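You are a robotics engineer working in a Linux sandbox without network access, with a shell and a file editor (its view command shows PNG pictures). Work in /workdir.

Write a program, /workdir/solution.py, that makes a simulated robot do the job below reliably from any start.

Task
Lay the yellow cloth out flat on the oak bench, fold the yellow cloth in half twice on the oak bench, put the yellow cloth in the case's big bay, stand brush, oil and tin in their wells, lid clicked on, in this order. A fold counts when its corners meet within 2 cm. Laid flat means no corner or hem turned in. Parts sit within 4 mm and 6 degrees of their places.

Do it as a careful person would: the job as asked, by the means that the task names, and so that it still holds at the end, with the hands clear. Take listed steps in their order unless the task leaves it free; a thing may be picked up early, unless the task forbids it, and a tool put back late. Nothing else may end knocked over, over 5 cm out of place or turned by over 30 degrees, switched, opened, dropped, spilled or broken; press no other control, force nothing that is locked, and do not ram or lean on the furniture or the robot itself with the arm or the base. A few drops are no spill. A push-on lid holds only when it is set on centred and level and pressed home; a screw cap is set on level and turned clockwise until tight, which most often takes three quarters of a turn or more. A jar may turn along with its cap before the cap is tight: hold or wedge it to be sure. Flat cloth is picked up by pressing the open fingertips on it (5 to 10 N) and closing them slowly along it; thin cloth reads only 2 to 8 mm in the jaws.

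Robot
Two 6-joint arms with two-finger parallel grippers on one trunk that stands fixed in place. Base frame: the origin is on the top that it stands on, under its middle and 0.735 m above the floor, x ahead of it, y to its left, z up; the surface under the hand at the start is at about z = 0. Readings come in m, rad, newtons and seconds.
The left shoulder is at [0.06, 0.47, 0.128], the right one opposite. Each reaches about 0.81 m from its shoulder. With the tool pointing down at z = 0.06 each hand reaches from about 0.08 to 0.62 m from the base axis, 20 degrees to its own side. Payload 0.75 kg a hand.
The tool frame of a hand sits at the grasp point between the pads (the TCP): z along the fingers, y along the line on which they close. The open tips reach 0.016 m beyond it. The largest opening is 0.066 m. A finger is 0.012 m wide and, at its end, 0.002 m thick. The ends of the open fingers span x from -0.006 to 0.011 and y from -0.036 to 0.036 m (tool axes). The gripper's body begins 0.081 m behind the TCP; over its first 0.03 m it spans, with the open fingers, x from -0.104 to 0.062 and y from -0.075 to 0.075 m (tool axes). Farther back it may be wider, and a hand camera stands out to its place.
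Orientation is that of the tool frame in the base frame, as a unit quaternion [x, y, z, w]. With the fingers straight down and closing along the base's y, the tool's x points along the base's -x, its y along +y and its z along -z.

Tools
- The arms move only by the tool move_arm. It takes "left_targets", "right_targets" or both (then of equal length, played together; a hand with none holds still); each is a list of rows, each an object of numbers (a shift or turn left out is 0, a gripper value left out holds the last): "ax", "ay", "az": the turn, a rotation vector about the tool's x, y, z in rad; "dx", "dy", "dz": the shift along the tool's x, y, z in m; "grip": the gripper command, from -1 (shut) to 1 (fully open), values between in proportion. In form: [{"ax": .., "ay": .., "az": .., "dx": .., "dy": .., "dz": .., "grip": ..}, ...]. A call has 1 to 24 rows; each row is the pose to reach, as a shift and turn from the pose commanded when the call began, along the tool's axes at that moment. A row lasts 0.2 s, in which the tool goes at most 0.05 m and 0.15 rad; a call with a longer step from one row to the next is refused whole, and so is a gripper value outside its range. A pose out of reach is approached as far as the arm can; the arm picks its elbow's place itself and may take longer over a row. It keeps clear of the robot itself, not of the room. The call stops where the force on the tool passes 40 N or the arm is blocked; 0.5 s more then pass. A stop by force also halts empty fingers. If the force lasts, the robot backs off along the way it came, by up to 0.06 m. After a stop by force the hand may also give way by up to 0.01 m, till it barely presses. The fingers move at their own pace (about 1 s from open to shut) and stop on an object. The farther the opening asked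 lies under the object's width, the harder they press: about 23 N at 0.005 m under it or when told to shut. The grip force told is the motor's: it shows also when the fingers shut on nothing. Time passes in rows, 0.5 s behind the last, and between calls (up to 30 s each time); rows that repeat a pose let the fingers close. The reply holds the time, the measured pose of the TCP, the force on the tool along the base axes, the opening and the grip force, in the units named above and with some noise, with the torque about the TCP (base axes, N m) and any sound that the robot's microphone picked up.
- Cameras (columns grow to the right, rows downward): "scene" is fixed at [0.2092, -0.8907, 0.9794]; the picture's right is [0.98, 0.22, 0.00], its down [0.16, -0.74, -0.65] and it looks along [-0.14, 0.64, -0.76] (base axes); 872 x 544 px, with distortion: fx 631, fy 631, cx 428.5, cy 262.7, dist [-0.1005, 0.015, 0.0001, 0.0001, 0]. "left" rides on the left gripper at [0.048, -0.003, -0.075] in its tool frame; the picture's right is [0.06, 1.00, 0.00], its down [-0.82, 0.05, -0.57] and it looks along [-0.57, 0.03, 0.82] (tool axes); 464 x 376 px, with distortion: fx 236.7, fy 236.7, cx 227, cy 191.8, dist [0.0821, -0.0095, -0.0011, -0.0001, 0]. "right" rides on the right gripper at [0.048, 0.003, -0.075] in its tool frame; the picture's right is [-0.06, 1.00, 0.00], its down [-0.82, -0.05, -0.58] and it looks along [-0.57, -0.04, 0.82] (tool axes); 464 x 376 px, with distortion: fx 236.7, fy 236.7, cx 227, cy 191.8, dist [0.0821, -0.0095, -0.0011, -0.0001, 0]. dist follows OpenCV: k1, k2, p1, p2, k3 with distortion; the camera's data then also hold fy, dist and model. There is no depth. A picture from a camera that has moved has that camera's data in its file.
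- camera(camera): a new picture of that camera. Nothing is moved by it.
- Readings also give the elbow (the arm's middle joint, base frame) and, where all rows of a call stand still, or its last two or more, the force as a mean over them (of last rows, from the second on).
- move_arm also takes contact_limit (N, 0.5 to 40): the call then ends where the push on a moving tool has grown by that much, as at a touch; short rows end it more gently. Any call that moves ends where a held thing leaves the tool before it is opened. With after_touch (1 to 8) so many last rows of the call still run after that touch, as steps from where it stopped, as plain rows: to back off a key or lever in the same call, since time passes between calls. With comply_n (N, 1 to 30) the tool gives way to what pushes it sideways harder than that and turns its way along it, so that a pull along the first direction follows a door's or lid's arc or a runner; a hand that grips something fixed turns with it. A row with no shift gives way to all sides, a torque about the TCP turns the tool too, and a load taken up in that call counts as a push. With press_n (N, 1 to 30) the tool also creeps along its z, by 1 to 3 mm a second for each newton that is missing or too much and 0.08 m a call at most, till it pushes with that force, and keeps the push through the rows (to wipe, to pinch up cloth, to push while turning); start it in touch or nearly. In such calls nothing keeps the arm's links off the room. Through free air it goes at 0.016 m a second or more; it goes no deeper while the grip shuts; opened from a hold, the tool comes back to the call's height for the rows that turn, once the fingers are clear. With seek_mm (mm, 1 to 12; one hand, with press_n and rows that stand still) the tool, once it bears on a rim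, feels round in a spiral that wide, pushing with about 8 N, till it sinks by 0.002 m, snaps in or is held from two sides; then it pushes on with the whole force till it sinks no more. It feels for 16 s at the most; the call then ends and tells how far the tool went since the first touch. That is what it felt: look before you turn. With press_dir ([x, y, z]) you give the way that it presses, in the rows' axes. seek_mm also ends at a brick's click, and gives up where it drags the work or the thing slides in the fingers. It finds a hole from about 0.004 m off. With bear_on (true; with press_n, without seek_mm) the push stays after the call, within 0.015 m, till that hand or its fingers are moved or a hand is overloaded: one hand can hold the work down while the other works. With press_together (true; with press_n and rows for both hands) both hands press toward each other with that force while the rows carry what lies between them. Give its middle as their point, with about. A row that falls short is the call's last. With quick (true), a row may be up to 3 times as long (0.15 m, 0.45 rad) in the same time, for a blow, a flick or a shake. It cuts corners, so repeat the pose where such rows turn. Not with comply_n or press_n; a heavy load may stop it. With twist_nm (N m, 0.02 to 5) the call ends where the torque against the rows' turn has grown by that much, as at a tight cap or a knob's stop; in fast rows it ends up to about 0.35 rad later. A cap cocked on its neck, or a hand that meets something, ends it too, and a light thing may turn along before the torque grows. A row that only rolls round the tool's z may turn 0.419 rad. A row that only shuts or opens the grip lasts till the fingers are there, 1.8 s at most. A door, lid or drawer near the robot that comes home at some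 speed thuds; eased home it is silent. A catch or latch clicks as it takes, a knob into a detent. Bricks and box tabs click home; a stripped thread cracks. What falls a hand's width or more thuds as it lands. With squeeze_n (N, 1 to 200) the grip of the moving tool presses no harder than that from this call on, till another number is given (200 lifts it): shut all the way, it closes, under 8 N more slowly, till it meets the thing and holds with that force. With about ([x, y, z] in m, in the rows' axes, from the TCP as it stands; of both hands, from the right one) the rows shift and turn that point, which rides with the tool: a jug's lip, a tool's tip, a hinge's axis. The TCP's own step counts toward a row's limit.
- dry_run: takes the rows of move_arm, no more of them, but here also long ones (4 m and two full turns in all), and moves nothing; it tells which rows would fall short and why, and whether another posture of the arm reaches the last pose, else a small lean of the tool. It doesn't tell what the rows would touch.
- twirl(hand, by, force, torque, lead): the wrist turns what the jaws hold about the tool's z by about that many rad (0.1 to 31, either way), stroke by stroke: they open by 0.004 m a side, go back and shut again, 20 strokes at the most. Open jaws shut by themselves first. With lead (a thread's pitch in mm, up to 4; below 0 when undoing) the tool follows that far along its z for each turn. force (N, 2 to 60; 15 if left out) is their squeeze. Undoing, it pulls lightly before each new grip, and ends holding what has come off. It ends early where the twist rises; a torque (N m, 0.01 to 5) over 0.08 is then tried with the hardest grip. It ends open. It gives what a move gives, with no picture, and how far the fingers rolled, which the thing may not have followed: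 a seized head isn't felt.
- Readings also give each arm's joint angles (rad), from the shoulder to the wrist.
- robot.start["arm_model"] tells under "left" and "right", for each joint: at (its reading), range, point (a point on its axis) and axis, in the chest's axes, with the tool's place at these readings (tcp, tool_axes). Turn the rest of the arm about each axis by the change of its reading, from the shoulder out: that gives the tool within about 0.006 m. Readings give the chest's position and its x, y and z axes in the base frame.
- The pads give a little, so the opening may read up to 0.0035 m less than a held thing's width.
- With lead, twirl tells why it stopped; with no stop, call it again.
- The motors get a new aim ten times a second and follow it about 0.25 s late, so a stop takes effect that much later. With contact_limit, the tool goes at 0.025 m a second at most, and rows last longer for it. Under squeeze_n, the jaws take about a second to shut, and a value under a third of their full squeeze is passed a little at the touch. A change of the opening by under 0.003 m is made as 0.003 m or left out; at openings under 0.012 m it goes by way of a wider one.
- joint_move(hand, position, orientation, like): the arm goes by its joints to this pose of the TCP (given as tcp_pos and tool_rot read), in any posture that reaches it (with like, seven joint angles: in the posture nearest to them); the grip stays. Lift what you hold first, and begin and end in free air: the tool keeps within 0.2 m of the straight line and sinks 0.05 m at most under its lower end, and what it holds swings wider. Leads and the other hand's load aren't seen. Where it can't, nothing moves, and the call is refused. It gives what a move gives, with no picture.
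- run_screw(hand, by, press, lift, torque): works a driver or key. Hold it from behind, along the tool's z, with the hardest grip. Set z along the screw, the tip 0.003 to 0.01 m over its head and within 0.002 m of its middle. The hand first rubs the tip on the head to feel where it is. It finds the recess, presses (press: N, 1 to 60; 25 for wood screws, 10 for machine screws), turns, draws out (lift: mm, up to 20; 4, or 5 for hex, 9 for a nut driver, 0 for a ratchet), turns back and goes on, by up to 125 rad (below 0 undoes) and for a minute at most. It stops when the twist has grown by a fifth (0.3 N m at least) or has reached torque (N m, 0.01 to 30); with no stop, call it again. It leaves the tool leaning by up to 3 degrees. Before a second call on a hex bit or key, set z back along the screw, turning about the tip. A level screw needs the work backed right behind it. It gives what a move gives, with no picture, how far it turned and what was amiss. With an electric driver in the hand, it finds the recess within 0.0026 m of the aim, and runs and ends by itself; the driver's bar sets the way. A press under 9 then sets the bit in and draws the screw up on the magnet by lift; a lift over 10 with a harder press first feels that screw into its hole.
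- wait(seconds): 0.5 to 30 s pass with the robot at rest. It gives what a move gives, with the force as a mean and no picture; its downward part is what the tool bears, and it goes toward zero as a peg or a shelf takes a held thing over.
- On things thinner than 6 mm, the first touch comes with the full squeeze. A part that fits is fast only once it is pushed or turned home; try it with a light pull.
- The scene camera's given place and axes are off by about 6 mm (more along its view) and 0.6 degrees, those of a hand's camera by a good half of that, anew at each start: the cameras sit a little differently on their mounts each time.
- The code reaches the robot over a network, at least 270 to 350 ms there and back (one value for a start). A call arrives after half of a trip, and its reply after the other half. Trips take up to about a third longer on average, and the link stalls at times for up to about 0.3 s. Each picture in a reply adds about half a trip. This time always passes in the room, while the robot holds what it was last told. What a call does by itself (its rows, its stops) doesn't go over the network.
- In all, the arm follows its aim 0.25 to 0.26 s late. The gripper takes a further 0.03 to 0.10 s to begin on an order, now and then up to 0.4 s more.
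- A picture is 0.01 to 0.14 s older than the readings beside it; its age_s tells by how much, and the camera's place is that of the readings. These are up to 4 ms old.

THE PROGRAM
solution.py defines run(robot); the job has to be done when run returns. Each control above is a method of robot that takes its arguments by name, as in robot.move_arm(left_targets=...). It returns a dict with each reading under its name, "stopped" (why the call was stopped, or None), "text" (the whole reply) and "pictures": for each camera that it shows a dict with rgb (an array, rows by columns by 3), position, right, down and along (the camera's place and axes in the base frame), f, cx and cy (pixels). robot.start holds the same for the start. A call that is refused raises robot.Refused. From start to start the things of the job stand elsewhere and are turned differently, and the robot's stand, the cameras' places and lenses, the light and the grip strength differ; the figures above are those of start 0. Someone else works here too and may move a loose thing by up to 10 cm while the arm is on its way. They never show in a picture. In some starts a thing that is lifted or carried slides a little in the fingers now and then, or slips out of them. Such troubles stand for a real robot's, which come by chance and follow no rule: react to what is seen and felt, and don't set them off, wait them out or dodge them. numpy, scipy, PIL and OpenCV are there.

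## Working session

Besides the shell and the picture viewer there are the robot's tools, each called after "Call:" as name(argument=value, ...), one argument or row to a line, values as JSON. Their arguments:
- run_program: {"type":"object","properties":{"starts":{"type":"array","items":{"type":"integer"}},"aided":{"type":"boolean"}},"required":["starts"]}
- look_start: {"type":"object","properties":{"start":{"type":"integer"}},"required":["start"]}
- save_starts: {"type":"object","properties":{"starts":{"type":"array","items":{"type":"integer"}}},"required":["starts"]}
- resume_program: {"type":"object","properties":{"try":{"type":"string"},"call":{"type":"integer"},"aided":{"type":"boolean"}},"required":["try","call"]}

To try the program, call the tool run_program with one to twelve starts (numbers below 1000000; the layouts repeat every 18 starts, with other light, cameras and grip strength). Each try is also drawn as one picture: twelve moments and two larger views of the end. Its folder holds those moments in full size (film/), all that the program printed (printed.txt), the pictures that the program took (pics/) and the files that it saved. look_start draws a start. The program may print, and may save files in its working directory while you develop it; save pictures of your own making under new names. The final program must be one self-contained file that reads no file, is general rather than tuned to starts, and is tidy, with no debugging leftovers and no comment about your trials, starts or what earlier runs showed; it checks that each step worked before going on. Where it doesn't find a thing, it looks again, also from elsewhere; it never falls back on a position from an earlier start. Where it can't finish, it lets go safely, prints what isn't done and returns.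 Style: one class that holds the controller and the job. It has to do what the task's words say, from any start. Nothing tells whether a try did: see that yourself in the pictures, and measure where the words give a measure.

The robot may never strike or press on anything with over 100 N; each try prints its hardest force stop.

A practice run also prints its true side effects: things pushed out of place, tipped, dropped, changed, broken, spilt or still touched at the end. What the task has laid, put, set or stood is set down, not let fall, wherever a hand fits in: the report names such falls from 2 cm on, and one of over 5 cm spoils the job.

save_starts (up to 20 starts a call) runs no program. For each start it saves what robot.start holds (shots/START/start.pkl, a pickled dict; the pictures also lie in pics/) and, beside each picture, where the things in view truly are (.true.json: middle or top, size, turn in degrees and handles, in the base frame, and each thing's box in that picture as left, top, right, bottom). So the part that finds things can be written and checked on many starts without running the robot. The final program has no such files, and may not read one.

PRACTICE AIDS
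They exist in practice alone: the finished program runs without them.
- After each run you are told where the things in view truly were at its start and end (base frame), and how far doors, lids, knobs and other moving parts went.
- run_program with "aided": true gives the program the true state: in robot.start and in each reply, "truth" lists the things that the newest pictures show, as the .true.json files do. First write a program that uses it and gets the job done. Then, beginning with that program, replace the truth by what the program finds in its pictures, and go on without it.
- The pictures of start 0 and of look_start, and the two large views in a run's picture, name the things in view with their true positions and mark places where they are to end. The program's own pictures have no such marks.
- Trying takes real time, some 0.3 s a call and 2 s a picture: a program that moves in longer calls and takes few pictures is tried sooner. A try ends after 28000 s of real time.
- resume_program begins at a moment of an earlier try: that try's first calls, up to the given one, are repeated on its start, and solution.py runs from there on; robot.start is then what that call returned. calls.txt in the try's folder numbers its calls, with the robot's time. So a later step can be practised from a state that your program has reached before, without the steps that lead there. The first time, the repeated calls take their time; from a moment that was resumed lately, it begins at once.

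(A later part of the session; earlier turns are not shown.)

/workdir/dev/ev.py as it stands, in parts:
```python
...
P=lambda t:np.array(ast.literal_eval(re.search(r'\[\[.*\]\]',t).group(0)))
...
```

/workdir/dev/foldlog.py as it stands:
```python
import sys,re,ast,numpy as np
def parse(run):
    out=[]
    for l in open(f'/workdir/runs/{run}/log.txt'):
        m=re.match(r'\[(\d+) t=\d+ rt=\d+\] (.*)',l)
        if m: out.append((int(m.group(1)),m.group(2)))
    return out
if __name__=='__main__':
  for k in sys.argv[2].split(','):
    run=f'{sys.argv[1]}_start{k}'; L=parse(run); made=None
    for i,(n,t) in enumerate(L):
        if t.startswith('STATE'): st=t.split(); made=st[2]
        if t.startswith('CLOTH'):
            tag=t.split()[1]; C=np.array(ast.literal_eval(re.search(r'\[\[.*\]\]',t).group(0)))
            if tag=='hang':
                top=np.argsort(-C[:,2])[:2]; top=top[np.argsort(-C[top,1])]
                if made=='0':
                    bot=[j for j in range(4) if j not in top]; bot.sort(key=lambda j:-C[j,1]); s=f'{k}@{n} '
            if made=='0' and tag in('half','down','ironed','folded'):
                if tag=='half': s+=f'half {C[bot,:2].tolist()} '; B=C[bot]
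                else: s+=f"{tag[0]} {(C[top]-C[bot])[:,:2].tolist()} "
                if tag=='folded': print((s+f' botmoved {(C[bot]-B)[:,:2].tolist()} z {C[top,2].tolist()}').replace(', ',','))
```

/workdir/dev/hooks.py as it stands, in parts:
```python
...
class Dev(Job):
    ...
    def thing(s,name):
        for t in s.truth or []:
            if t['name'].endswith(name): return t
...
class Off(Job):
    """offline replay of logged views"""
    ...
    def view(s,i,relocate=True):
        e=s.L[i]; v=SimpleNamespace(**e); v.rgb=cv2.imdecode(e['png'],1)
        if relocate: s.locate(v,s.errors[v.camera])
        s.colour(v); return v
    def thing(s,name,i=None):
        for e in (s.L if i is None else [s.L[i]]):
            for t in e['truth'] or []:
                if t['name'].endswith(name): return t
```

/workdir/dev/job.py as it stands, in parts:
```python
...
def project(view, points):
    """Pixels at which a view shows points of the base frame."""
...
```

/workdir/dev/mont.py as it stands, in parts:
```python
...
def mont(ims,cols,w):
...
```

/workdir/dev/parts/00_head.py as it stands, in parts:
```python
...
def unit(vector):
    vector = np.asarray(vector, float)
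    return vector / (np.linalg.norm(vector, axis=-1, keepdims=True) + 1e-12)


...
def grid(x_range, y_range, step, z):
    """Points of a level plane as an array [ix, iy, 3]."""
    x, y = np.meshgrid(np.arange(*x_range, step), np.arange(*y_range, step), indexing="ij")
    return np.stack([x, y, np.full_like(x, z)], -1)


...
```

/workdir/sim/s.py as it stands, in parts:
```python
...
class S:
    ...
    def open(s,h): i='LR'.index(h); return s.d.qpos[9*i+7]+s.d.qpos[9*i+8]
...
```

```bash
cd /workdir/dev; cat t31.py t32.py t34.py; for k in 100 101 102 103 104 105 106 107 108 109 110 111; do echo == $k; grep -E "STATE seen . made (2|bay)|STATE seen None made (2|bay)|SQUARE|IN BAY" ../runs/079_start$k/log.txt | cut -c1-150 | grep -B1 -E "SQUARE|IN BAY" | grep -v '^--'; done
```

```text
from hooks import *
from foldlog import parse
import glob,re
out=[]
for run in sys.argv[1].split(','):
  for d in sorted(glob.glob(f'/workdir/runs/{run}_start*'),key=lambda d:int(d.split('start')[1])):
    name=d.split('/')[-1]
    try: o=Off(name); S=[t for n,t in parse(name) if t.startswith('STATE')]
    except Exception as e: continue
    if len(S)!=len(o.maps): print(name,len(S),len(o.maps)); continue
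    k=0
    for t,m in zip(S,o.maps):
        made=t.split()[4]
        if made in('0',): k=0; continue
        if made=='1': k=0
        else: k+=1
        idx=list(m['views']); z=0.003+LAYER*(2 if made=='2' else 1)
        if made=='bay': idx=idx[-1:]; z=0.012
        cl=o.map_cloth([o.view(i) for i in idx],z)
        if cl is None: continue
        out.append(dict(name=name,made=made,k=k,outline=cl.outline,area=cl.area,T=np.array(m['truth']),idx=idx))
pickle.dump(out,open(f'/tmp/pk_{sys.argv[1]}.pkl','wb')); print(len(out))
from hooks import *
import glob
D=sum([pickle.load(open(f,'rb')) for f in sorted(glob.glob('/tmp/pk_*.pkl'))],[])
o=Job.__new__(Job)
def square_fit(outline):
    c,wh,a=cv2.minAreaRect((outline*1000).astype(np.float32)); P=outline[::2]*1000
    def res(p):
        l=np.abs((P-p[:2])@about_z(p[2])[:2,:2])-p[3:5]/2
        return np.where((l>0).all(1),norm(l),l.max(1))
    f=least_squares(res,np.r_[c,np.radians(a),wh]); return f.x,f.fun
rows=[]
for d in D:
    if d['made']=='1': continue
    T=d['T']; g=max(norm(T[i]-T[j]) for i,j in combinations(range(4),2))*1e3
    b=o.fit_box(SimpleNamespace(outline=d['outline']))
    if b is None: continue
    x,r=square_fit(d['outline']); o.cloth=SimpleNamespace(box=b)
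    rows.append((g,d['name'][1:].replace('_start','_'),d['made'],d['k'],o.skew(),b.bulge*1e3,b.blunt.max()*1e3,np.abs(b.sides-.157).max()*1e3,np.sqrt((r**2).mean()),r.max(),r.min(),*sorted(x[3:5]),d['area']*1e4))
for r in sorted(rows):
    if r[3]>1 and r[0]<70: print('%3.0f %-6s %-3s %d skew %.2f bulge %4.1f blunt %4.1f side %4.1f | rms %.2f max %4.1f min %5.1f  wh %.0f %.0f area %.0f'%r)
from hooks import *
from foldlog import parse
from ev import P
import re,glob
r=lambda x:np.round(x).astype(int).tolist()
G=lambda T:max(norm(T[i]-T[j]) for i,j in combinations(range(4),2))
rows=[]
for run in sys.argv[1].split(','):
  for d in sorted(glob.glob(f'/workdir/runs/{run}_start*'),key=lambda d:int(d.split('start')[1])):
    name=d.split('/')[-1]; L=parse(name); order=None; k=0
    for j,(n,t) in enumerate(L):
        if t.startswith('CLOTH half'): H=P(t)
        if t.startswith('CLOTH survey'): T=P(t)
        if t.startswith('STATE'):
            made=t.split()[4]
            if made=='1':
                S=T; up=list(np.argsort(-H[:,2])[:2]); Lf=list(np.argsort(-S[:,1])[:2]); R=[k for k in range(4) if k not in Lf]
                order=sorted(R,key=lambda k:k in up)+sorted(Lf,key=lambda k:k not in up); k=0; line=[]
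                fw=unit((S[R].mean(0)-S[Lf].mean(0))[:2]); M=np.array([fw,[-fw[1],fw[0]]]); S=S[order]
                line=[f"strip R{r(M@(S[1]-S[0])[:2])} L{r(M@(S[3]-S[2])[:2])}"]
            if made in('2','bay'):
                k+=1; A=T[order]; MM=M if k==1 else np.array([[0,1],[-1,0]]) @ np.eye(2)
                if k>1: MM=np.array([[0,1.],[-1,0]])
                X=(A[:,:2]-A[:2,:2].mean(0))@MM.T
                line.append(f"{made[0]}{k} b{r(X[1]-X[0])} t{r(X[3]-X[2])} c{r(X[2:].mean(0))} g{G(A):.0f}")
                if k==3: rows.append(X)
                if k>=3: print(name[1:].replace('_start','_').ljust(6),' | '.join(line if k==3 else line[-1:]).replace(', ',','))
X=np.array([x for x in rows if G(x)<50]); c=X[:,2:].mean(1)
print(len(X),'b',(X[:,1]-X[:,0]).mean(0),(X[:,1]-X[:,0]).std(0),'t',(X[:,3]-X[:,2]).mean(0),(X[:,3]-X[:,2]).std(0),'c',c.mean(0),c.std(0))
for sh in (0,4,7):
    Y=X.copy(); Y[:,2:]-=c.mean(0)-[sh,0]; print(sh,sorted(r([G(y) for y in Y])))
== 100
[255 t=512 rt=1163] STATE seen 2 made 2 area 0.0243 open 0.25 ([153, 156, 157, 160], 2.7, [1, 4, 2, 10], [1.9, 1.9, 2.2, 2.2])
[255 t=512 rt=1163] SQUARE True
[274 t=555 rt=1312] SQUARE False
[274 t=555 rt=1312] STATE seen 2 made bay area 0.025 open 0.26 ([152, 154, 165, 164], 4.0, [1, 3, 0, 11], [2.2, 1.9, 1.9, 2.3])
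[274 t=555 rt=1312] IN BAY False
[523 t=1144 rt=2810] STATE seen 2 made 2 area 0.023 open 0.24 ([160, 149, 145, 155], 1.9, [8, 2, 1, 0], [2.3, 1.8, 1.7, 1.8])
[523 t=1144 rt=2810] SQUARE False
== 101
[368 t=781 rt=1840] STATE seen 2 made 2 area 0.024 open 0.25 ([155, 156, 158, 154], 2.2, [3, 6, 3, 6], [2.0, 2.1, 2.3, 2.1])
[368 t=781 rt=1840] SQUARE True
[387 t=825 rt=2012] SQUARE True
[387 t=825 rt=2012] STATE seen 2 made bay area 0.0245 open 0.26 ([154, 152, 159, 162], 2.4, [4, 3, 3, 4], [2.2, 2.1, 2.3, 2.0])
[387 t=825 rt=2012] IN BAY True
[387 t=825 rt=2012] SQUARE True
== 102
[299 t=645 rt=1500] STATE seen 2 made 2 area 0.0257 open 0.27 ([158, 156, 173, 157], 15.5, [3, 2, 20, 2], [2.1, 1.8, 1.9, 1.8])
[299 t=645 rt=1500] SQUARE False
== 103
[477 t=1020 rt=2622] STATE seen 2 made 2 area 0.0248 open 0.25 ([155, 159, 158, 161], 2.8, [9, 1, 4, 2], [1.8, 1.9, 1.9, 1.9])
[477 t=1020 rt=2622] SQUARE True
[496 t=1063 rt=2749] SQUARE False
[496 t=1063 rt=2749] STATE seen 2 made bay area 0.0245 open 0.25 ([159, 155, 157, 159], 6.2, [6, 5, 5, 4], [1.7, 2.1, 2.1, 2.2])
[496 t=1063 rt=2749] IN BAY False
== 104
[313 t=650 rt=1555] STATE seen 2 made 2 area 0.0235 open 0.26 ([153, 150, 153, 157], 2.6, [3, 5, 0, 3], [2.1, 2.1, 1.8, 2.0])
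[313 t=650 rt=1555] SQUARE True
[333 t=698 rt=1716] SQUARE True
[333 t=698 rt=1716] STATE seen 2 made bay area 0.0242 open 0.25 ([159, 156, 154, 154], 1.9, [3, 3, 6, 1], [2.0, 1.9, 2.2, 1.9])
[333 t=698 rt=1716] IN BAY True
[333 t=698 rt=1716] SQUARE True
== 105
[365 t=793 rt=1797] STATE seen 2 made 2 area 0.0238 open 0.26 ([156, 155, 153, 154], 3.2, [1, 5, 1, 5], [2.1, 2.1, 1.9, 2.3])
[365 t=793 rt=1797] SQUARE True
[384 t=837 rt=1933] SQUARE False
[384 t=837 rt=1933] STATE seen 2 made bay area 0.026 open 0.28 ([175, 154, 165, 154], 6.0, [3, 7, 10, 3], [2.1, 1.9, 2.1, 2.0])
[384 t=837 rt=1933] IN BAY False
== 106
[555 t=1273 rt=2853] STATE seen 2 made 2 area 0.0234 open 0.25 ([151, 149, 159, 153], 2.5, [0, 1, 9, 4], [1.9, 1.7, 2.2, 1.9])
[555 t=1273 rt=2853] SQUARE True
[574 t=1318 rt=2967] SQUARE True
[574 t=1318 rt=2967] STATE seen 2 made bay area 0.0249 open 0.26 ([162, 152, 156, 162], 1.7, [4, 4, 3, 2], [1.8, 2.2, 2.0, 1.9])
[574 t=1318 rt=2967] IN BAY True
[574 t=1318 rt=2967] SQUARE True
== 107
[305 t=630 rt=1396] STATE seen 2 made 2 area 0.024 open 0.26 ([157, 154, 154, 158], 2.1, [1, 5, 0, 7], [1.9, 2.0, 1.9, 2.1])
[305 t=630 rt=1396] SQUARE True
[324 t=674 rt=1537] SQUARE False
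[324 t=674 rt=1537] STATE seen 2 made bay area 0.0245 open 0.26 ([160, 156, 153, 160], 3.3, [11, 1, 8, 1], [2.3, 1.9, 2.3, 1.8])
[324 t=674 rt=1537] IN BAY False
[527 t=1145 rt=2717] STATE seen 2 made 2 area 0.0241 open 0.25 ([157, 157, 152, 158], 2.8, [1, 5, 1, 5], [1.9, 2.1, 1.9, 1.9])
[527 t=1145 rt=2717] SQUARE True
[546 t=1189 rt=2827] SQUARE False
[546 t=1189 rt=2827] STATE seen 2 made bay area 0.0248 open 0.26 ([164, 157, 155, 157], 4.2, [8, 2, 7, 1], [2.0, 2.1, 2.1, 1.9])
[546 t=1189 rt=2827] IN BAY False
== 108
[351 t=719 rt=1532] STATE seen 2 made 2 area 0.0237 open 0.25 ([159, 154, 152, 153], 3.2, [7, 3, 7, 2], [2.0, 2.0, 2.2, 2.2])
[351 t=719 rt=1532] SQUARE True
[370 t=762 rt=1662] SQUARE False
[370 t=762 rt=1662] STATE seen 2 made bay area 0.0246 open 0.26 ([164, 153, 153, 157], 5.4, [8, 4, 4, 2], [2.2, 2.1, 2.1, 2.4])
[370 t=762 rt=1662] IN BAY False
== 109
[322 t=688 rt=1519] STATE seen 2 made 2 area 0.0248 open 0.27 ([151, 160, 173, 155], 14.6, [8, 1, 25, 2], [2.2, 2.1, 2.9, 1.9])
[322 t=688 rt=1519] SQUARE False
[545 t=1224 rt=2868] STATE seen 2 made 2 area 0.0248 open 0.26 ([157, 149, 169, 167], 13.5, [7, 6, 13, 21], [2.6, 2.1, 2.1, 2.4])
[545 t=1224 rt=2868] SQUARE False
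== 110
[403 t=900 rt=1995] STATE seen 2 made 2 area 0.0241 open 0.26 ([159, 152, 152, 161], 4.6, [8, 3, 4, 5], [2.1, 2.0, 2.2, 1.8])
[403 t=900 rt=1995] SQUARE False
== 111
```

```bash
cd /workdir/dev; cat tagpics.py; cat hooks.py | head -40; python3 ev.py 079 | fold -w 230
```

```text
from hooks import *
from mont import mont
# tagpics.py RUN starts tags cols w [lo hi] : pictures with true corners marked
ims=[]
for k in sys.argv[2].split(','):
    k,*rng=k.split(':'); lo,hi=map(int,rng) if rng else (0,9999)
    o=Off(f'{sys.argv[1]}_start{k}')
    for i,e in enumerate(o.L):
        if e['tag'] in sys.argv[3].split(',') and lo<=e['n']<=hi and (e['camera']!='scene' or len(sys.argv)>6):
            v=o.view(i); im=cv2.convertScaleAbs(v.rgb[...,::-1].copy(),alpha=1.25)
            for c,p in enumerate(o.thing('cloth',i)['own_corners']):
                u=project(v,np.array(p))
                if in_picture(v,u,0): cv2.circle(im,tuple(map(int,u)),3,(255,0,0),1); cv2.putText(im,f'{c}',(int(u[0])+4,int(u[1])-4),0,.4,(255,0,0))
            ims.append((im,f"{k}@{e['n']} {e['camera'][0]} {e['tag']}"))
cv2.imwrite('/workdir/tmp/a.png',mont(ims,int(sys.argv[4]),int(sys.argv[5])))
import sys,time,pickle,copy,traceback,os; sys.path.insert(0,'/workdir/dev')
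from job import *
import job as J
np.set_printoptions(precision=4, suppress=True, linewidth=170)
class Dev(Job):
    """logging wrapper: log.txt, log.pkl (views), checkpoints ck_<call>.pkl"""
    def __init__(s,robot,resume=None):
        if resume:
            s.__dict__.update(pickle.load(open(resume,'rb'))); s.robot=robot
            if 'left_tcp_pos' in robot.start: s.reading=robot.start
        else:
            s.n=0; s.truth=robot.start.get('truth'); s.start0=robot.start; Job.__init__(s,robot)
        s.views=[]; s.t0=time.time(); s.f=open('log.txt','w',buffering=1); s.tag=''
    def say(s,*a): print(f"[{s.n} t={s.reading['clock']:.0f} rt={time.time()-s.t0:.0f}]",*a,file=s.f)
    def note(s,*a): s.say(*a)
    def call(s,control,**k):
        s.n+=1; r=Job.call(s,control,**k)
        if r.get('truth'): s.truth=r['truth']
        if control!='camera':
            ex=[l[:150] for l in r['text'].split('\n') if l and not l.startswith(('left_','right_','chest','clock','stops so far','left joints','right joints'))]
            if ex: s.say('   !',ex)
        return r
    def thing(s,name):
        for t in s.truth or []:
            if t['name'].endswith(name): return t
    def look(s,camera):
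        v=Job.look(s,camera); cl=s.thing('cloth')
        e={k:x for k,x in v.__dict__.items() if k in('camera','dist','lens','given','angles','opening','pos','rot','tool')}
        e.update(png=cv2.imencode('.png',v.rgb)[1],tag=s.tag or sys._getframe(1).f_code.co_name,truth=s.truth,n=s.n); s.views.append(e)
        s.say(f'  pic {len(s.views)-1} {camera} {e["tag"]}',(cl['own_corners'],cl['lies_open']) if cl else ''); s.tag=''
        return v
    def pic(s,camera,tag=''): s.tag=tag or '-'; return s.look(camera)
    def st(s,h,tag=''):
        r=s.reading; p=s.pose(h)[0]; s.say(tag,h,p,'off',((p-s.arms[h].goal[0])*1e3).round(1),'F',r[h+'_force'],'open',r[h+'_opening'],r[h+'_grip_force'])
    def cal(s):
        """cached calibration"""
        import hashlib
        key=hashlib.md5(np.round(s.start0['pictures']['scene']['position'],4).tobytes()+np.round(s.start0['left_tcp_pos'],2).tobytes()).hexdigest()[:8]
        f=f'/workdir/cache/{key}.pkl'
        if os.path.exists(f):
100 |@101 31 |@148 97 S0 b[1,4,6,4] F:[5,4] |@188 50 S1 |@221 25 S2 slid:15 |@240 25 S2 str1/1 >15 |@255 25 S2 bay:23 |@274 26 S2 IN BAY False |@277 26 S2 |@293 28 miss miss |@333 42 |@375 98 S0 b[16,4,15,6] str1/2 |@406 96 S0 b[3
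,5,7,13] F:[5,12] |@447 50 S1 slid:[4,13] |@461 50 S1 |@492 25 S2 slid:20 |@510 25 S2 str1/1 >11 |@523 24 S2
101 |@149 34 |@182 77 |@212 55 |@252 97 S0 b[4,6,7,9] F:[17,3] |@289 50 S1 slid:[18,4] |@305 50 S1 |@336 26 S2 slid:16 |@355 26 S2 str1/1 >13 |@368 25 S2 bay:16 |@387 26 S2 IN BAY True
102 |@117 35 |@153 50 |@195 96 S0 b[6,0,0,5] F:[13,9] |@236 51 S1 |@267 27 S2 slid:27 |@286 28 S2 str1/1 >31 |@299 27 S2 |@302 27 S2 |@313 20 miss |@357 79 miss |@397 90 b[1,3,16,3] |@432 98 b[6,8,16,4] str1/1 |@451 98 S0 b[2,8,1,
5] F:[34,18] |@491 51
103 |@119 30 |@157 45 miss miss miss |@193 46 |@222 43 |@251 62 |@288 56 |@320 94 b[8,8,28,4] str1/1 |@339 94 b[3,6,8,8] |@376 96 S0 b[2,4,5,8] F:[32,8] |@413 50 S1 |@443 26 S2 slid:26 |@462 26 S2 str1/1 >29 |@477 25 S2 bay:28 |@4
96 25 S2 IN BAY False |@499 25 S2
104 |@110 30 |@157 88 |@193 98 S0 b[12,6,5,9] str1/1 |@212 96 S0 b[3,2,4,10] F:[2,13] |@252 50 S1 |@281 26 S2 slid:23 |@300 26 S2 str1/1 >21 |@313 26 S2 bay:22 |@333 25 S2 IN BAY True
105 |@135 34 |@174 83 |@206 91 b[3,11,44,9] |@244 97 b[7,27,9,9] str1/1 |@265 96 S0 b[8,0,7,8] F:[3,12] |@302 50 S1 |@332 25 S2 slid:22 |@352 26 S2 str1/1 >17 |@365 26 S2 bay:40 |@384 28 S2 IN BAY False |@387 28 S2 |@406 42 |@437 
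32 |@477 44
106 |@129 28 |@163 46 |@201 87 |@235 90 b[18,4,7,7] |@269 92 b[17,4,23,8] str1/2 |@302 93 b[5,2,23,7] str1/1 |@325 94 b[0,0,28,1] |@361 89 b[29,0,1,7] str1/1 |@384 87 |@418 99 b[1,3,2,18] str1/1 |@438 96 S0 b[3,3,2,4] F:[13,23] |@
479 50 S1 miss miss |@522 25 S2 slid:25 |@543 26 S2 str1/1 >31 |@555 25 S2 bay:26 |@574 26 S2 IN BAY True
107 |@121 31 |@156 94 b[2,9,32,15] str1/2 |@189 96 S0 b[1,1,6,13] F:[14,3] |@229 51 S1 slid:[14,4] |@243 50 S1 |@273 26 S2 slid:12 |@292 27 S2 str1/1 >13 |@305 26 S2 bay:25 |@324 26 S2 IN BAY False |@327 26 S2 |@346 33 |@391 95 b[
7,5,6,21] str1/1 |@413 96 S0 b[6,5,4,8] F:[19,7] |@450 50 S1 slid:[20,8] |@465 51 S1 |@494 26 S2 slid:15 |@514 26 S2 str1/1 >14 |@527 25 S2 bay:24 |@546 26 S2 IN BAY False
108 |@154 30 |@189 86 |@227 99 S0 b[8,1,12,4] str1/1 |@250 97 S0 b[2,6,3,8] F:[14,13] |@290 50 S1 |@320 26 S2 slid:25 |@338 27 S2 str1/1 >14 |@351 25 S2 bay:17 |@370 26 S2 IN BAY False |@373 26 S2 |@389 32 |@430 89 b[40,9,8,15] |@
465 91 b[5,15,14,40] str1/2 |@497 93 b[3,6,17,23] str1/2
109 |@128 33 |@159 91 b[22,31,13,3] |@195 99 S0 b[3,13,4,9] str1/1 |@217 97 S0 b[4,9,4,10] F:[18,11] |@258 50 S1 |@288 27 S2 slid:210 |@307 27 S2 str1/1 >219 |@322 27 S2 |@325 27 S2 |@336 28 |@374 83 |@410 96 b[21,15,18,6] str1/2 
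|@443 95 S0 b[10,1,6,8] F:[10,8] |@480 49 S1 |@509 27 S2 slid:35 |@529 27 S2 str1/1 >34 |@545 26 S2
110 |@142 30 |@176 40 |@211 96 b[7,6,37,14] str1/2 |@247 94 b[7,3,35,1] str1/1 |@267 96 b[7,6,41,1] |@302 98 S0 b[6,8,1,5] F:[3,9] |@342 50 S1 |@372 25 S2 slid:16 |@390 26 S2 str1/1 >17 |@403 26 S2 |@406 26 S2 |@417 28 |@448 54 |@
477 89 b[24,24,9,12]
111 |@100 28 |@132 43 |@166 49 |@197 63 |@224 64 |@255 84 |@291 94 b[33,24,11,5] str1/2 |@319 96 b[30,7,11,6] str1/1 |@341 95 b[30,5,10,7] miss miss |@391 98 b[23,11,8,6] str1/2 |@423 95 b[24,3,8,7] |@457 72
```

```bash
cd /workdir/dev; cat > t36.py <<'EOF'
from hooks import *
from mont import mont
ims=[]
for k in (100,101,103,104,105,106,107,108):
    o=Off(f'079_start{k}')
    for i,e in enumerate(o.L):
        if e['camera']=='scene': continue
        T=np.array(o.thing('cloth',i)['own_corners']) if o.thing('cloth',i) else None
        if T is None or T[:,1].max()>-.17 or e['tag']=='look_down': continue
        v=o.view(i); print(k,e['n'],e['tag'],e['camera'],v.pos.round(3))
        im=cv2.convertScaleAbs(v.rgb[...,::-1].copy(),alpha=1.1); im=cv2.resize(im,None,fx=2,fy=2,interpolation=cv2.INTER_CUBIC)
        for c,p in enumerate(T):
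            u=project(v,p)*2+.5; cv2.circle(im,tuple(map(int,u)),2,(255,0,0),-1)
        ims.append((im,f"{k}@{e['n']} {e['tag']}")); break
cv2.imwrite('/workdir/tmp/a.png',mont(ims,3,640))
EOF
python3 t36.py; grep -n "def let_go_flat" -A34 job.py; grep -n "def find_case" -A26 job.py; grep -n "def nip" -A60 job.py
```

```text
101 389 look_beside left [0.297 0.418 0.188]
104 335 look_beside left [0.373 0.414 0.187]
106 576 look_beside left [0.202 0.488 0.186]
1220:    def let_go_flat(self, outward, layers, spots=CORNER_SPOTS, floor=0.0, drawn=False):
1221-        """Let go of flaps that are to fall {hand: outward}, and press out the arches which the pinches leave behind them.
1222-
1223-        The inner fingers stay where they are as the jaws open. `spots` are how far outward the shut fingertips then press.
1224-        """
1225-        grips = {hand: self.pose(hand) for hand in outward}
1226-
1227-        def visit(stops, **options):
1228-            ways = {hand: [] for hand in grips}
1229-            for hand, (out, z, opening) in product(grips, stops):
1230-                tip = at(grips[hand][0][:2] + out * outward[hand], floor + self.floor[hand] + z)
1231-                ways[hand].append((tip, self.reachable(hand, tip, grips[hand][1]), opening))
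1232-            self.move(ways, **options)
1233-
1234-        stack = LAYER * layers
1235-        if drawn:
1236-            for hand, (tip, rotation) in grips.items():
1237-                way = unit(rotation[:2, 1]) * np.sign(rotation[:2, 1] @ outward[hand])
1238-                self.smooth(hand, tip[:2], heading(-rotation[:, 0]), way, stack + 0.005, 0.0, 0.03)
1239-        else:
1240-            visit([(out, stack + 0.009, opening)
1241-                   for out, opening in ((0.002, 0.012), (0.008, 0.018), (0.013, 0.024), (0.014, 0.024))], step=0.01)
1242-        visit([(0.02, stack + 0.02, 0.024), (0.036, stack + 0.024, 0.024), (0.03, 0.055, 0.024)], step=0.008)
1243-        visit([(spots[0], 0.055, 0.0)] * 2)
1244-        for spot in spots:
1245-            visit([(spot, z, 0.0) for z in (stack + 0.018, stack + 0.006, stack / 2 - 0.002, stack / 2 - 0.002, stack + 0.018)],
1246-                  step=0.008, free=False)
1247-        visit([(spots[-1], 0.07, 0.02)])
1248-
1249-    def pair(self, middle, span, z, yaws, angle=np.pi / 2, lean=(0.0, 0.0), splay=0.0):
1250-        """Poses of both hands, `span` apart with the left one toward `angle`, leaning apart by `splay` as nearly as they can."""
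1251-        best = (-np.inf, None)
1252-        for apart, both in product(sorted(np.arange(0.0, 0.75, 0.07), key=lambda value: abs(value - splay)), (0.0, 0.1, 0.2, 0.3)):
1253-            poses = {}
1254-            for hand, side in zip(HANDS, (1, -1)):
1838:    def find_case(self):
1839-        """Look at the case from above, and search for it anew if it is not where it was."""
1840-        for tries_left in (2, 1, 0):
1841-            view = self.look_down("right", self.from_case([0.03, 0.0, 0.0])[:2], 0.25)
1842-            if view and self.follow_case(view, np.zeros(2)):
1843-                return view
1844-            self.park("right")
1845-            case = self.spot_case(self.look("scene"))
1846-            if case is None or not tries_left:
1847-                raise RuntimeError("the case was not found again")
1848-            self.move_case(case)
1849-
1850-    # ------------------------------------------------------------------ handling the things
1851-
1852-    def plan_grasp(self, hand, name, goal, yaws=None):
1853-        """How a hand takes a thing and how it is turned at the goal for its foot, the thing staying upright; or None."""
1854-        thing = THINGS[name]
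1855-        opening = min(OPEN, thing.width + 0.024)
1856-        plans = []
1857-        for tilt in (0.0, 0.15, -0.15, 0.3, -0.3, 0.45, -0.45):
1858-            ends = []
1859-            for foot, jaws, allowed in ((self.feet[name], opening, None), (goal, thing.width + 0.009, yaws)):
1860-                waist = heading(foot[:2] - SHOULDERS[hand])
1861-                rated = [(-1.0, 0.0)]
1862-                for yaw in waist + np.arange(-2.4, 2.41, 0.2) if allowed is None else waist + wrap(allowed - waist):
1863-                    poses = [(foot + z * UP, hand_down(yaw, tilt * along(yaw))) for z in (thing.hold, 0.105)]
1864-                    if all(self.slack(hand, *pose) > 0.07 and room_gap(*pose) > 0.01 for pose in poses):
1114:    def nip(self, hand, bite, floor=0.0):
1115-        """Press the open fingertips down, close them toward the inner one and lift a little; says whether they hold cloth."""
1116-        spot, rotation, opening = bite.spot, bite.rotation, bite.opening
1117-        heights = (floor + 0.035, floor + 0.007 + PRESSED_LAYER * bite.layers)
1118-        if self.go(hand, *[(at(spot, z), rotation, opening) for z in heights], step=0.008):
1119-            return False
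1120-        position, axes = self.arms[hand].command
1121-        rows = [(position + at((opening - now) / 2 * along(bite.inward), 0.0) - (turned - rotation) @ TIP,
1122-                 turned @ rotation.T @ axes, now) for turned, now in zip(bite.rotations, bite.openings)]
1123-        if self.send({hand: rows[:1] * 4 + rows + rows[-1:] * 5}, press_n=8, press_dir=self.press_way(hand)):
1124-            self.set_jaws([hand], [0.0] * 3)
1125-        self.floor[hand] = self.pose(hand)[0][2] - floor - PRESSED_LAYER * bite.layers - 0.005 * abs(bite.tilt)
1126-        self.go(hand, *[(at(bite.grip, floor + 0.02), rotation)] * 2)
1127-        if self.holds_cloth(hand):
1128-            return True
1129-        self.set_jaws([hand], [0.02] * 2)
1130-        return False
1131-
1132-    def pinch(self, hand, bite):
1133-        """Look at a tip of the cloth from close above and take it, in up to three ways."""
1134-        for again, extra in enumerate((0.0, -1.0, 1.5)):
1135-            if self.travel(hand, at(bite.spot, 0.0) - 0.06 * bite.rotation[:, 2], bite.rotation, OPEN,
1136-                           height=0.04 if again else 0.09):
1137-                return False
1138-            point = self.sight_tip(hand, bite)
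1139-            if point is None:
1140-                return False
1141-            bite.opening += 0.004 * bool(again)
1142-            self.aim_bite(bite, point, bite.layers + extra)
1143-            if self.nip(hand, bite):
1144-                return True
1145-        return False
1146-
1147-    def take(self, bites):
1148-        """Pinch with the left hand and then with the right; if either fails, both let go."""
1149-        self.make_room("right", (at(bites.left.spot, 0.05), bites.left.rotation))
1150-        for hand, bite in zip(HANDS, (bites.left, bites.right)):
1151-            if not self.pinch(hand, bite):
1152-                self.missed.append(bite.point)
1153-                self.let_go(hand)
1154-                if hand == "right":
1155-                    self.set_down("left")
1156-                return False
1157-            if hand == "left":
1158-                self.go("left", (at(bite.grip, 0.016), bites.waiting))
1159-        return True
1160-
1161-    def hang(self, bites, middle, span, yaws):
1162-        """Lift the pinched cloth until it hangs from both hands, side by side over `middle`."""
1163-        left, right = bites.left.grip, bites.right.grip
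1164-        start, angle, apart = (left + right) / 2, heading(left - right), norm(left - right)
1165-        first = {"left": bites.left.yaw, "right": bites.right.yaw}
1166-        self.move_pair(*[self.pair(start + share * (middle - start), apart + share * (span - apart), z,
1167-                                   {hand: first[hand] + share * (yaws[hand] - first[hand]) for hand in HANDS},
1168-                                   angle + share * wrap(np.pi / 2 - angle))
1169-                         for share, z in ((0.0, 0.05), (0.1, 0.13), (0.35, 0.22), (0.7, 0.3), (1.0, 0.34))], step=0.03)
1170-
1171-    def set_down(self, *hands):
1172-        """Lower these hands to the bench and let the cloth go."""
1173-        self.move({hand: [(at(self.pose(hand)[0], 0.012), self.pose(hand)[1])] for hand in hands}, step=0.02)
1174-        self.let_go(*hands)
```

View /workdir/tmp/a.png

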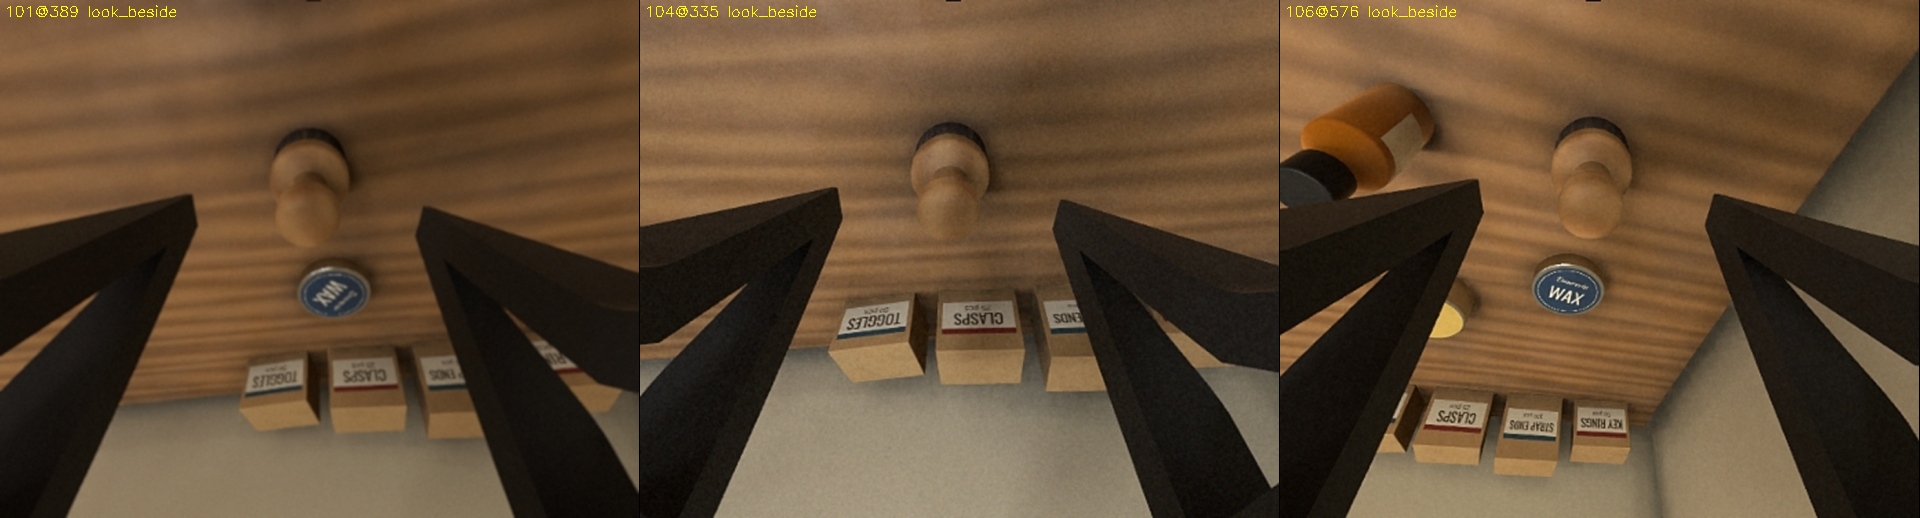

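```bash
cd /workdir/dev; cat > t36.py <<'EOF'
from hooks import *
from mont import mont
ims=[]
for k in (100,101,103,104,105,106,107,108):
    o=Off(f'079_start{k}')
    for i,e in enumerate(o.L):
        if e['camera']!='right': continue
        T=np.array(o.thing('cloth',i)['own_corners']) if o.thing('cloth',i) else None
        if T is None or T[:,1].max()>-.17 or e['tag']!='look_down': continue
        v=o.view(i); print(k,e['n'],e['tag'],e['camera'],v.pos.round(3))
        pts=grid((.17,.40),(-.39,-.16),.0004,.012); px=project(v,pts).astype(np.float32)
        im=cv2.remap(v.rgb[...,::-1].copy(),px[...,0],px[...,1],cv2.INTER_CUBIC)
        im=cv2.convertScaleAbs(im,alpha=1.15)
        for c,p in enumerate(T):
            q=v.pos+(p-v.pos)*(.012-v.pos[2])/(p[2]-v.pos[2]); u=(int((q[1]+.39)/.0004),int((q[0]-.17)/.0004)); cv2.circle(im,u,2,(255,0,0),-1)
        ims.append((im,f"{k}@{e['n']} {e['tag']}")); break
cv2.imwrite('/workdir/tmp/a.png',mont(ims,4,480))
EOF
python3 t36.py
```

```text
100 274 look_down right [ 0.252 -0.295  0.344]
101 387 look_down right [ 0.25  -0.301  0.354]
103 496 look_down right [ 0.244 -0.303  0.356]
104 333 look_down right [ 0.244 -0.312  0.352]
105 384 look_down right [ 0.247 -0.296  0.352]
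106 574 look_down right [ 0.253 -0.304  0.355]
107 324 look_down right [ 0.255 -0.299  0.345]
108 370 look_down right [ 0.254 -0.299  0.349]
```

View /workdir/tmp/a.png

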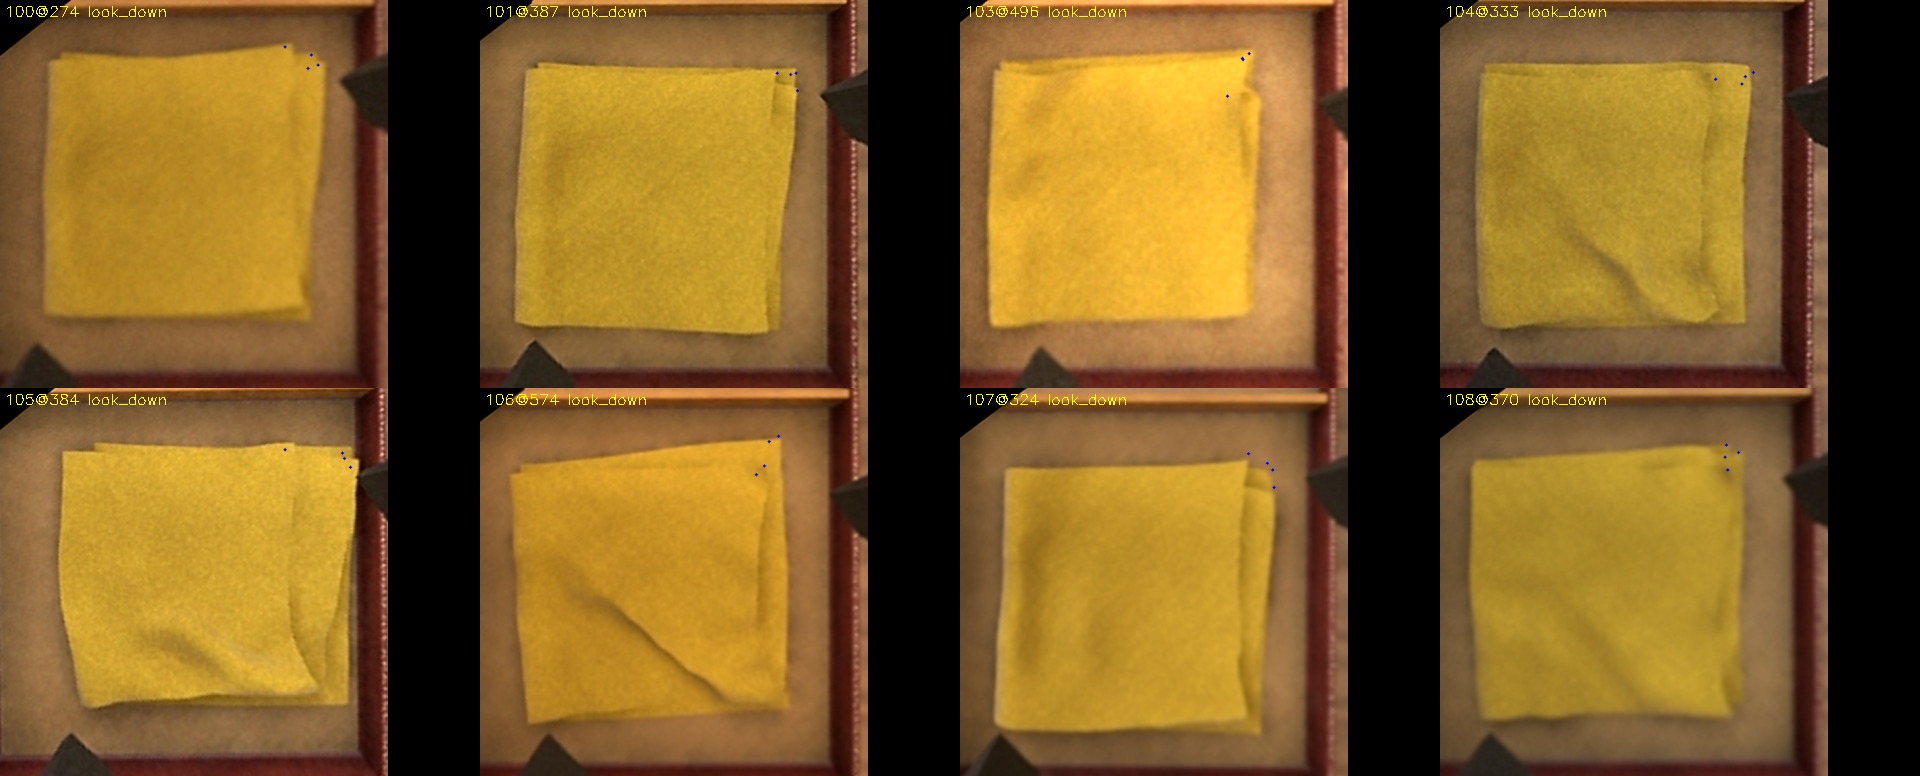

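```bash
cd /workdir/dev; cat > t37.py <<'EOF'
from hooks import *
from foldlog import parse
from ev import P
import re,glob
r=lambda x:np.round(x).astype(int).tolist()
rows=[]
for run in sys.argv[1].split(','):
  for d in sorted(glob.glob(f'/workdir/runs/{run}_start*'),key=lambda d:int(d.split('start')[1])):
    name=d.split('/')[-1]; L=parse(name); order=None; k=0; cur=None
    for j,(n,t) in enumerate(L):
        if t.startswith('CLOTH half'): H=P(t)
        if t.startswith('CLOTH survey'): T=P(t)
        if t.startswith('STATE'):
            made=t.split()[4]
            if made=='1':
                S=T; up=list(np.argsort(-H[:,2])[:2]); Lf=list(np.argsort(-S[:,1])[:2]); R=[k for k in range(4) if k not in Lf]
                order=sorted(R,key=lambda k:k in up)+sorted(Lf,key=lambda k:k not in up); k=0
                fw=unit((S[R].mean(0)-S[Lf].mean(0))[:2]); M=np.array([fw,[-fw[1],fw[0]]]); S=S[order]
                cur=dict(name=name,R=M@(S[1]-S[0])[:2],L=M@(S[3]-S[2])[:2])
            if made in('2','bay') and cur:
                k+=1; A=T[order]; MM=M if k==1 else np.array([[0,1.],[-1,0]])
                X=np.c_[(A[:,:2]-A[0,:2])@MM.T,A[:,2]-A[0,2]]
                if made=='bay': cur['bay']=X; cur['bayn']=n
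                elif k<=3: cur[k]=X; cur[f'n{k}']=n
                if k==3: rows.append(cur)
pickle.dump(rows,open('/tmp/rows.pkl','wb'))
D=[]
for c in rows:
    if 'bay' in c:
        d=(c['bay']-c[3])[1:,:2]; print(c['name'],'bench',r(c[3][1:,:2]),'stow',r(d),'z',r(c['bay'][1:,2])); D.append(d)
D=np.array(D); print(np.median(D,0),D.std(0))
for run in sys.argv[1].split(','):
    X=np.array([c[3][1:,:2] for c in rows if c['name'].startswith(run) and np.abs(c[3]).max()<50]); print(run,len(X),r(X.mean(0)),r(X.std(0)))
    X=np.array([[c['R'],c['L']] for c in rows if c['name'].startswith(run) and np.abs(c[3]).max()<50]); print('  RL',r(X.mean(0)),r(X.std(0)))
EOF
python3 t37.py 075,076,077,078,079
```

```text
075_start0 bench [[-10, 15], [4, 3], [-11, 11]] stow [[0, -1], [-4, 4], [-14, 4]] z [5, 3, 14]
075_start2 bench [[3, -5], [5, -8], [2, -10]] stow [[-4, 2], [-4, 4], [-11, 4]] z [1, 2, 14]
075_start3 bench [[-10, 22], [-5, 8], [-14, 23]] stow [[2, 1], [-3, 4], [-14, 4]] z [5, 15, 0]
075_start4 bench [[-14, -14], [-28, -8], [-30, -17]] stow [[9, 2], [-1, 0], [-14, 6]] z [1, 4, 15]
075_start13 bench [[-1, 3], [-5, 12], [-15, 25]] stow [[-1, 1], [-9, -5], [-16, 12]] z [0, 15, -5]
075_start14 bench [[-1, 14], [-3, 14], [-2, 18]] stow [[-2, 0], [-3, 2], [-35, 17]] z [0, 1, 6]
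076_start3 bench [[-11, 1], [33, 22], [18, 21]] stow [[51, -35], [-10, 25], [-206, 86]] z [2, -5, 0]
076_start5 bench [[4, 0], [31, -2], [21, 8]] stow [[-3, 2], [-3, 2], [-26, 5]] z [1, 0, 5]
076_start6 bench [[2, -4], [8, -3], [4, -2]] stow [[-1, 2], [-4, 2], [-8, -1]] z [4, 6, 6]
076_start7 bench [[-5, 13], [-2, 49], [-8, 61]] stow [[-1, -2], [-13, -10], [-26, -7]] z [5, 7, 1]
076_start8 bench [[-1, 0], [-8, 17], [-14, 14]] stow [[0, 0], [-2, -6], [-17, -7]] z [3, 7, 13]
076_start9 bench [[3, -5], [-5, 5], [-7, 8]] stow [[-2, 3], [-4, -1], [-15, -1]] z [3, 10, 2]
076_start15 bench [[1, 9], [28, 44], [11, 53]] stow [[-6, -1], [-10, -14], [-2, -18]] z [0, 2, 11]
076_start17 bench [[1, 3], [0, 7], [-2, 10]] stow [[1, -1], [0, -4], [-12, -1]] z [1, 1, 7]
078_start0 bench [[3, 1], [32, -1], [32, -15]] stow [[-6, 2], [-16, 7], [-18, 12]] z [0, 0, 7]
078_start1 bench [[7, 2], [2, 7], [5, 2]] stow [[-8, 4], [-6, 4], [-8, 6]] z [2, 1, 7]
078_start7 bench [[3, -2], [24, -3], [24, 2]] stow [[-3, 3], [-25, 9], [-24, 7]] z [0, 5, 12]
078_start11 bench [[-1, -3], [9, -3], [5, -9]] stow [[0, 0], [-4, 4], [-17, 10]] z [5, 6, 9]
078_start12 bench [[6, -2], [17, -10], [17, -7]] stow [[-2, 4], [-10, 3], [-23, 8]] z [4, 13, 9]
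078_start14 bench [[-4, 18], [19, 3], [12, 15]] stow [[-2, 0], [-14, 10], [-32, 13]] z [0, 3, 3]
078_start15 bench [[1, 20], [24, 4], [19, 14]] stow [[-5, 0], [-26, 9], [-29, 7]] z [2, 4, 9]
079_start100 bench [[2, 5], [10, -2], [1, 10]] stow [[0, 3], [-4, 4], [-15, 3]] z [1, 1, 2]
079_start101 bench [[4, -2], [3, -13], [6, -11]] stow [[-1, 3], [0, 3], [-16, 11]] z [1, 3, 8]
079_start103 bench [[4, 1], [4, -28], [15, -3]] stow [[-2, 1], [-15, 5], [-18, 1]] z [7, 9, 13]
079_start104 bench [[-7, -12], [11, -2], [0, -6]] stow [[2, 7], [-11, 3], [-22, 3]] z [10, 15, 16]
079_start105 bench [[3, -5], [6, -11], [-7, 0]] stow [[-2, 2], [-3, 2], [-28, 2]] z [0, 5, 2]
079_start106 bench [[-9, -19], [14, 2], [13, 3]] stow [[1, -1], [-9, 1], [-19, -19]] z [1, 2, 13]
079_start107 bench [[-1, 3], [1, -10], [0, 0]] stow [[-2, 1], [-2, -1], [-16, 9]] z [0, 6, 6]
079_start107 bench [[6, -1], [6, -13], [5, -2]] stow [[-1, 3], [-1, 4], [-19, 8]] z [0, 8, 8]
079_start108 bench [[-2, -14], [7, -11], [2, -12]] stow [[0, 6], [-4, 4], [-6, -5]] z [5, 17, 20]
[[ -1.    1.5]
 [ -4.    3. ]
 [-17.    4.5]] [[ 9.8577  6.8774]
 [ 6.6098  6.647 ]
 [34.5778 16.9125]]
075 7 [[-5, 5], [-4, 4], [-8, 10]] [[6, 12], [11, 8], [13, 16]]
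  RL [[-9, 5], [-6, 0]] [[6, 13], [9, 11]]
076 6 [[0, -1], [10, 8], [3, 10]] [[5, 3], [16, 9], [13, 7]]
  RL [[-3, 1], [-7, 5]] [[7, 8], [5, 7]]
077 0 -9223372036854775808 -9223372036854775808
  RL -9223372036854775808 -9223372036854775808
078 13 [[2, 0], [18, 1], [17, 2]] [[6, 10], [9, 11], [11, 12]]
  RL [[0, -5], [-8, -4]] [[6, 8], [5, 10]]
079 13 [[0, -3], [7, -12], [2, -5]] [[4, 8], [3, 9], [6, 8]]
  RL [[0, -6], [-6, 2]] [[5, 7], [5, 12]]
/workdir/dev/t37.py:33: RuntimeWarning: Mean of empty slice.
  X=np.array([c[3][1:,:2] for c in rows if c['name'].startswith(run) and np.abs(c[3]).max()<50]); print(run,len(X),r(X.mean(0)),r(X.std(0)))
numpy/_core/_methods.py:144: RuntimeWarning: invalid value encountered in scalar divide
  ret = ret.dtype.type(ret / rcount)
/workdir/dev/t37.py:5: RuntimeWarning: invalid value encountered in cast
  r=lambda x:np.round(x).astype(int).tolist()
numpy/_core/_methods.py:222: RuntimeWarning: Degrees of freedom <= 0 for slice
  ret = _var(a, axis=axis, dtype=dtype, out=out, ddof=ddof,
numpy/_core/_methods.py:180: RuntimeWarning: invalid value encountered in divide
  arrmean = um.true_divide(arrmean, div, out=arrmean,
numpy/_core/_methods.py:214: RuntimeWarning: invalid value encountered in scalar divide
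  ret = ret.dtype.type(ret / rcount)
/workdir/dev/t37.py:34: RuntimeWarning: Mean of empty slice.
  X=np.array([[c['R'],c['L']] for c in rows if c['name'].startswith(run) and np.abs(c[3]).max()<50]); print('  RL',r(X.mean(0)),r(X.std(0)))
```

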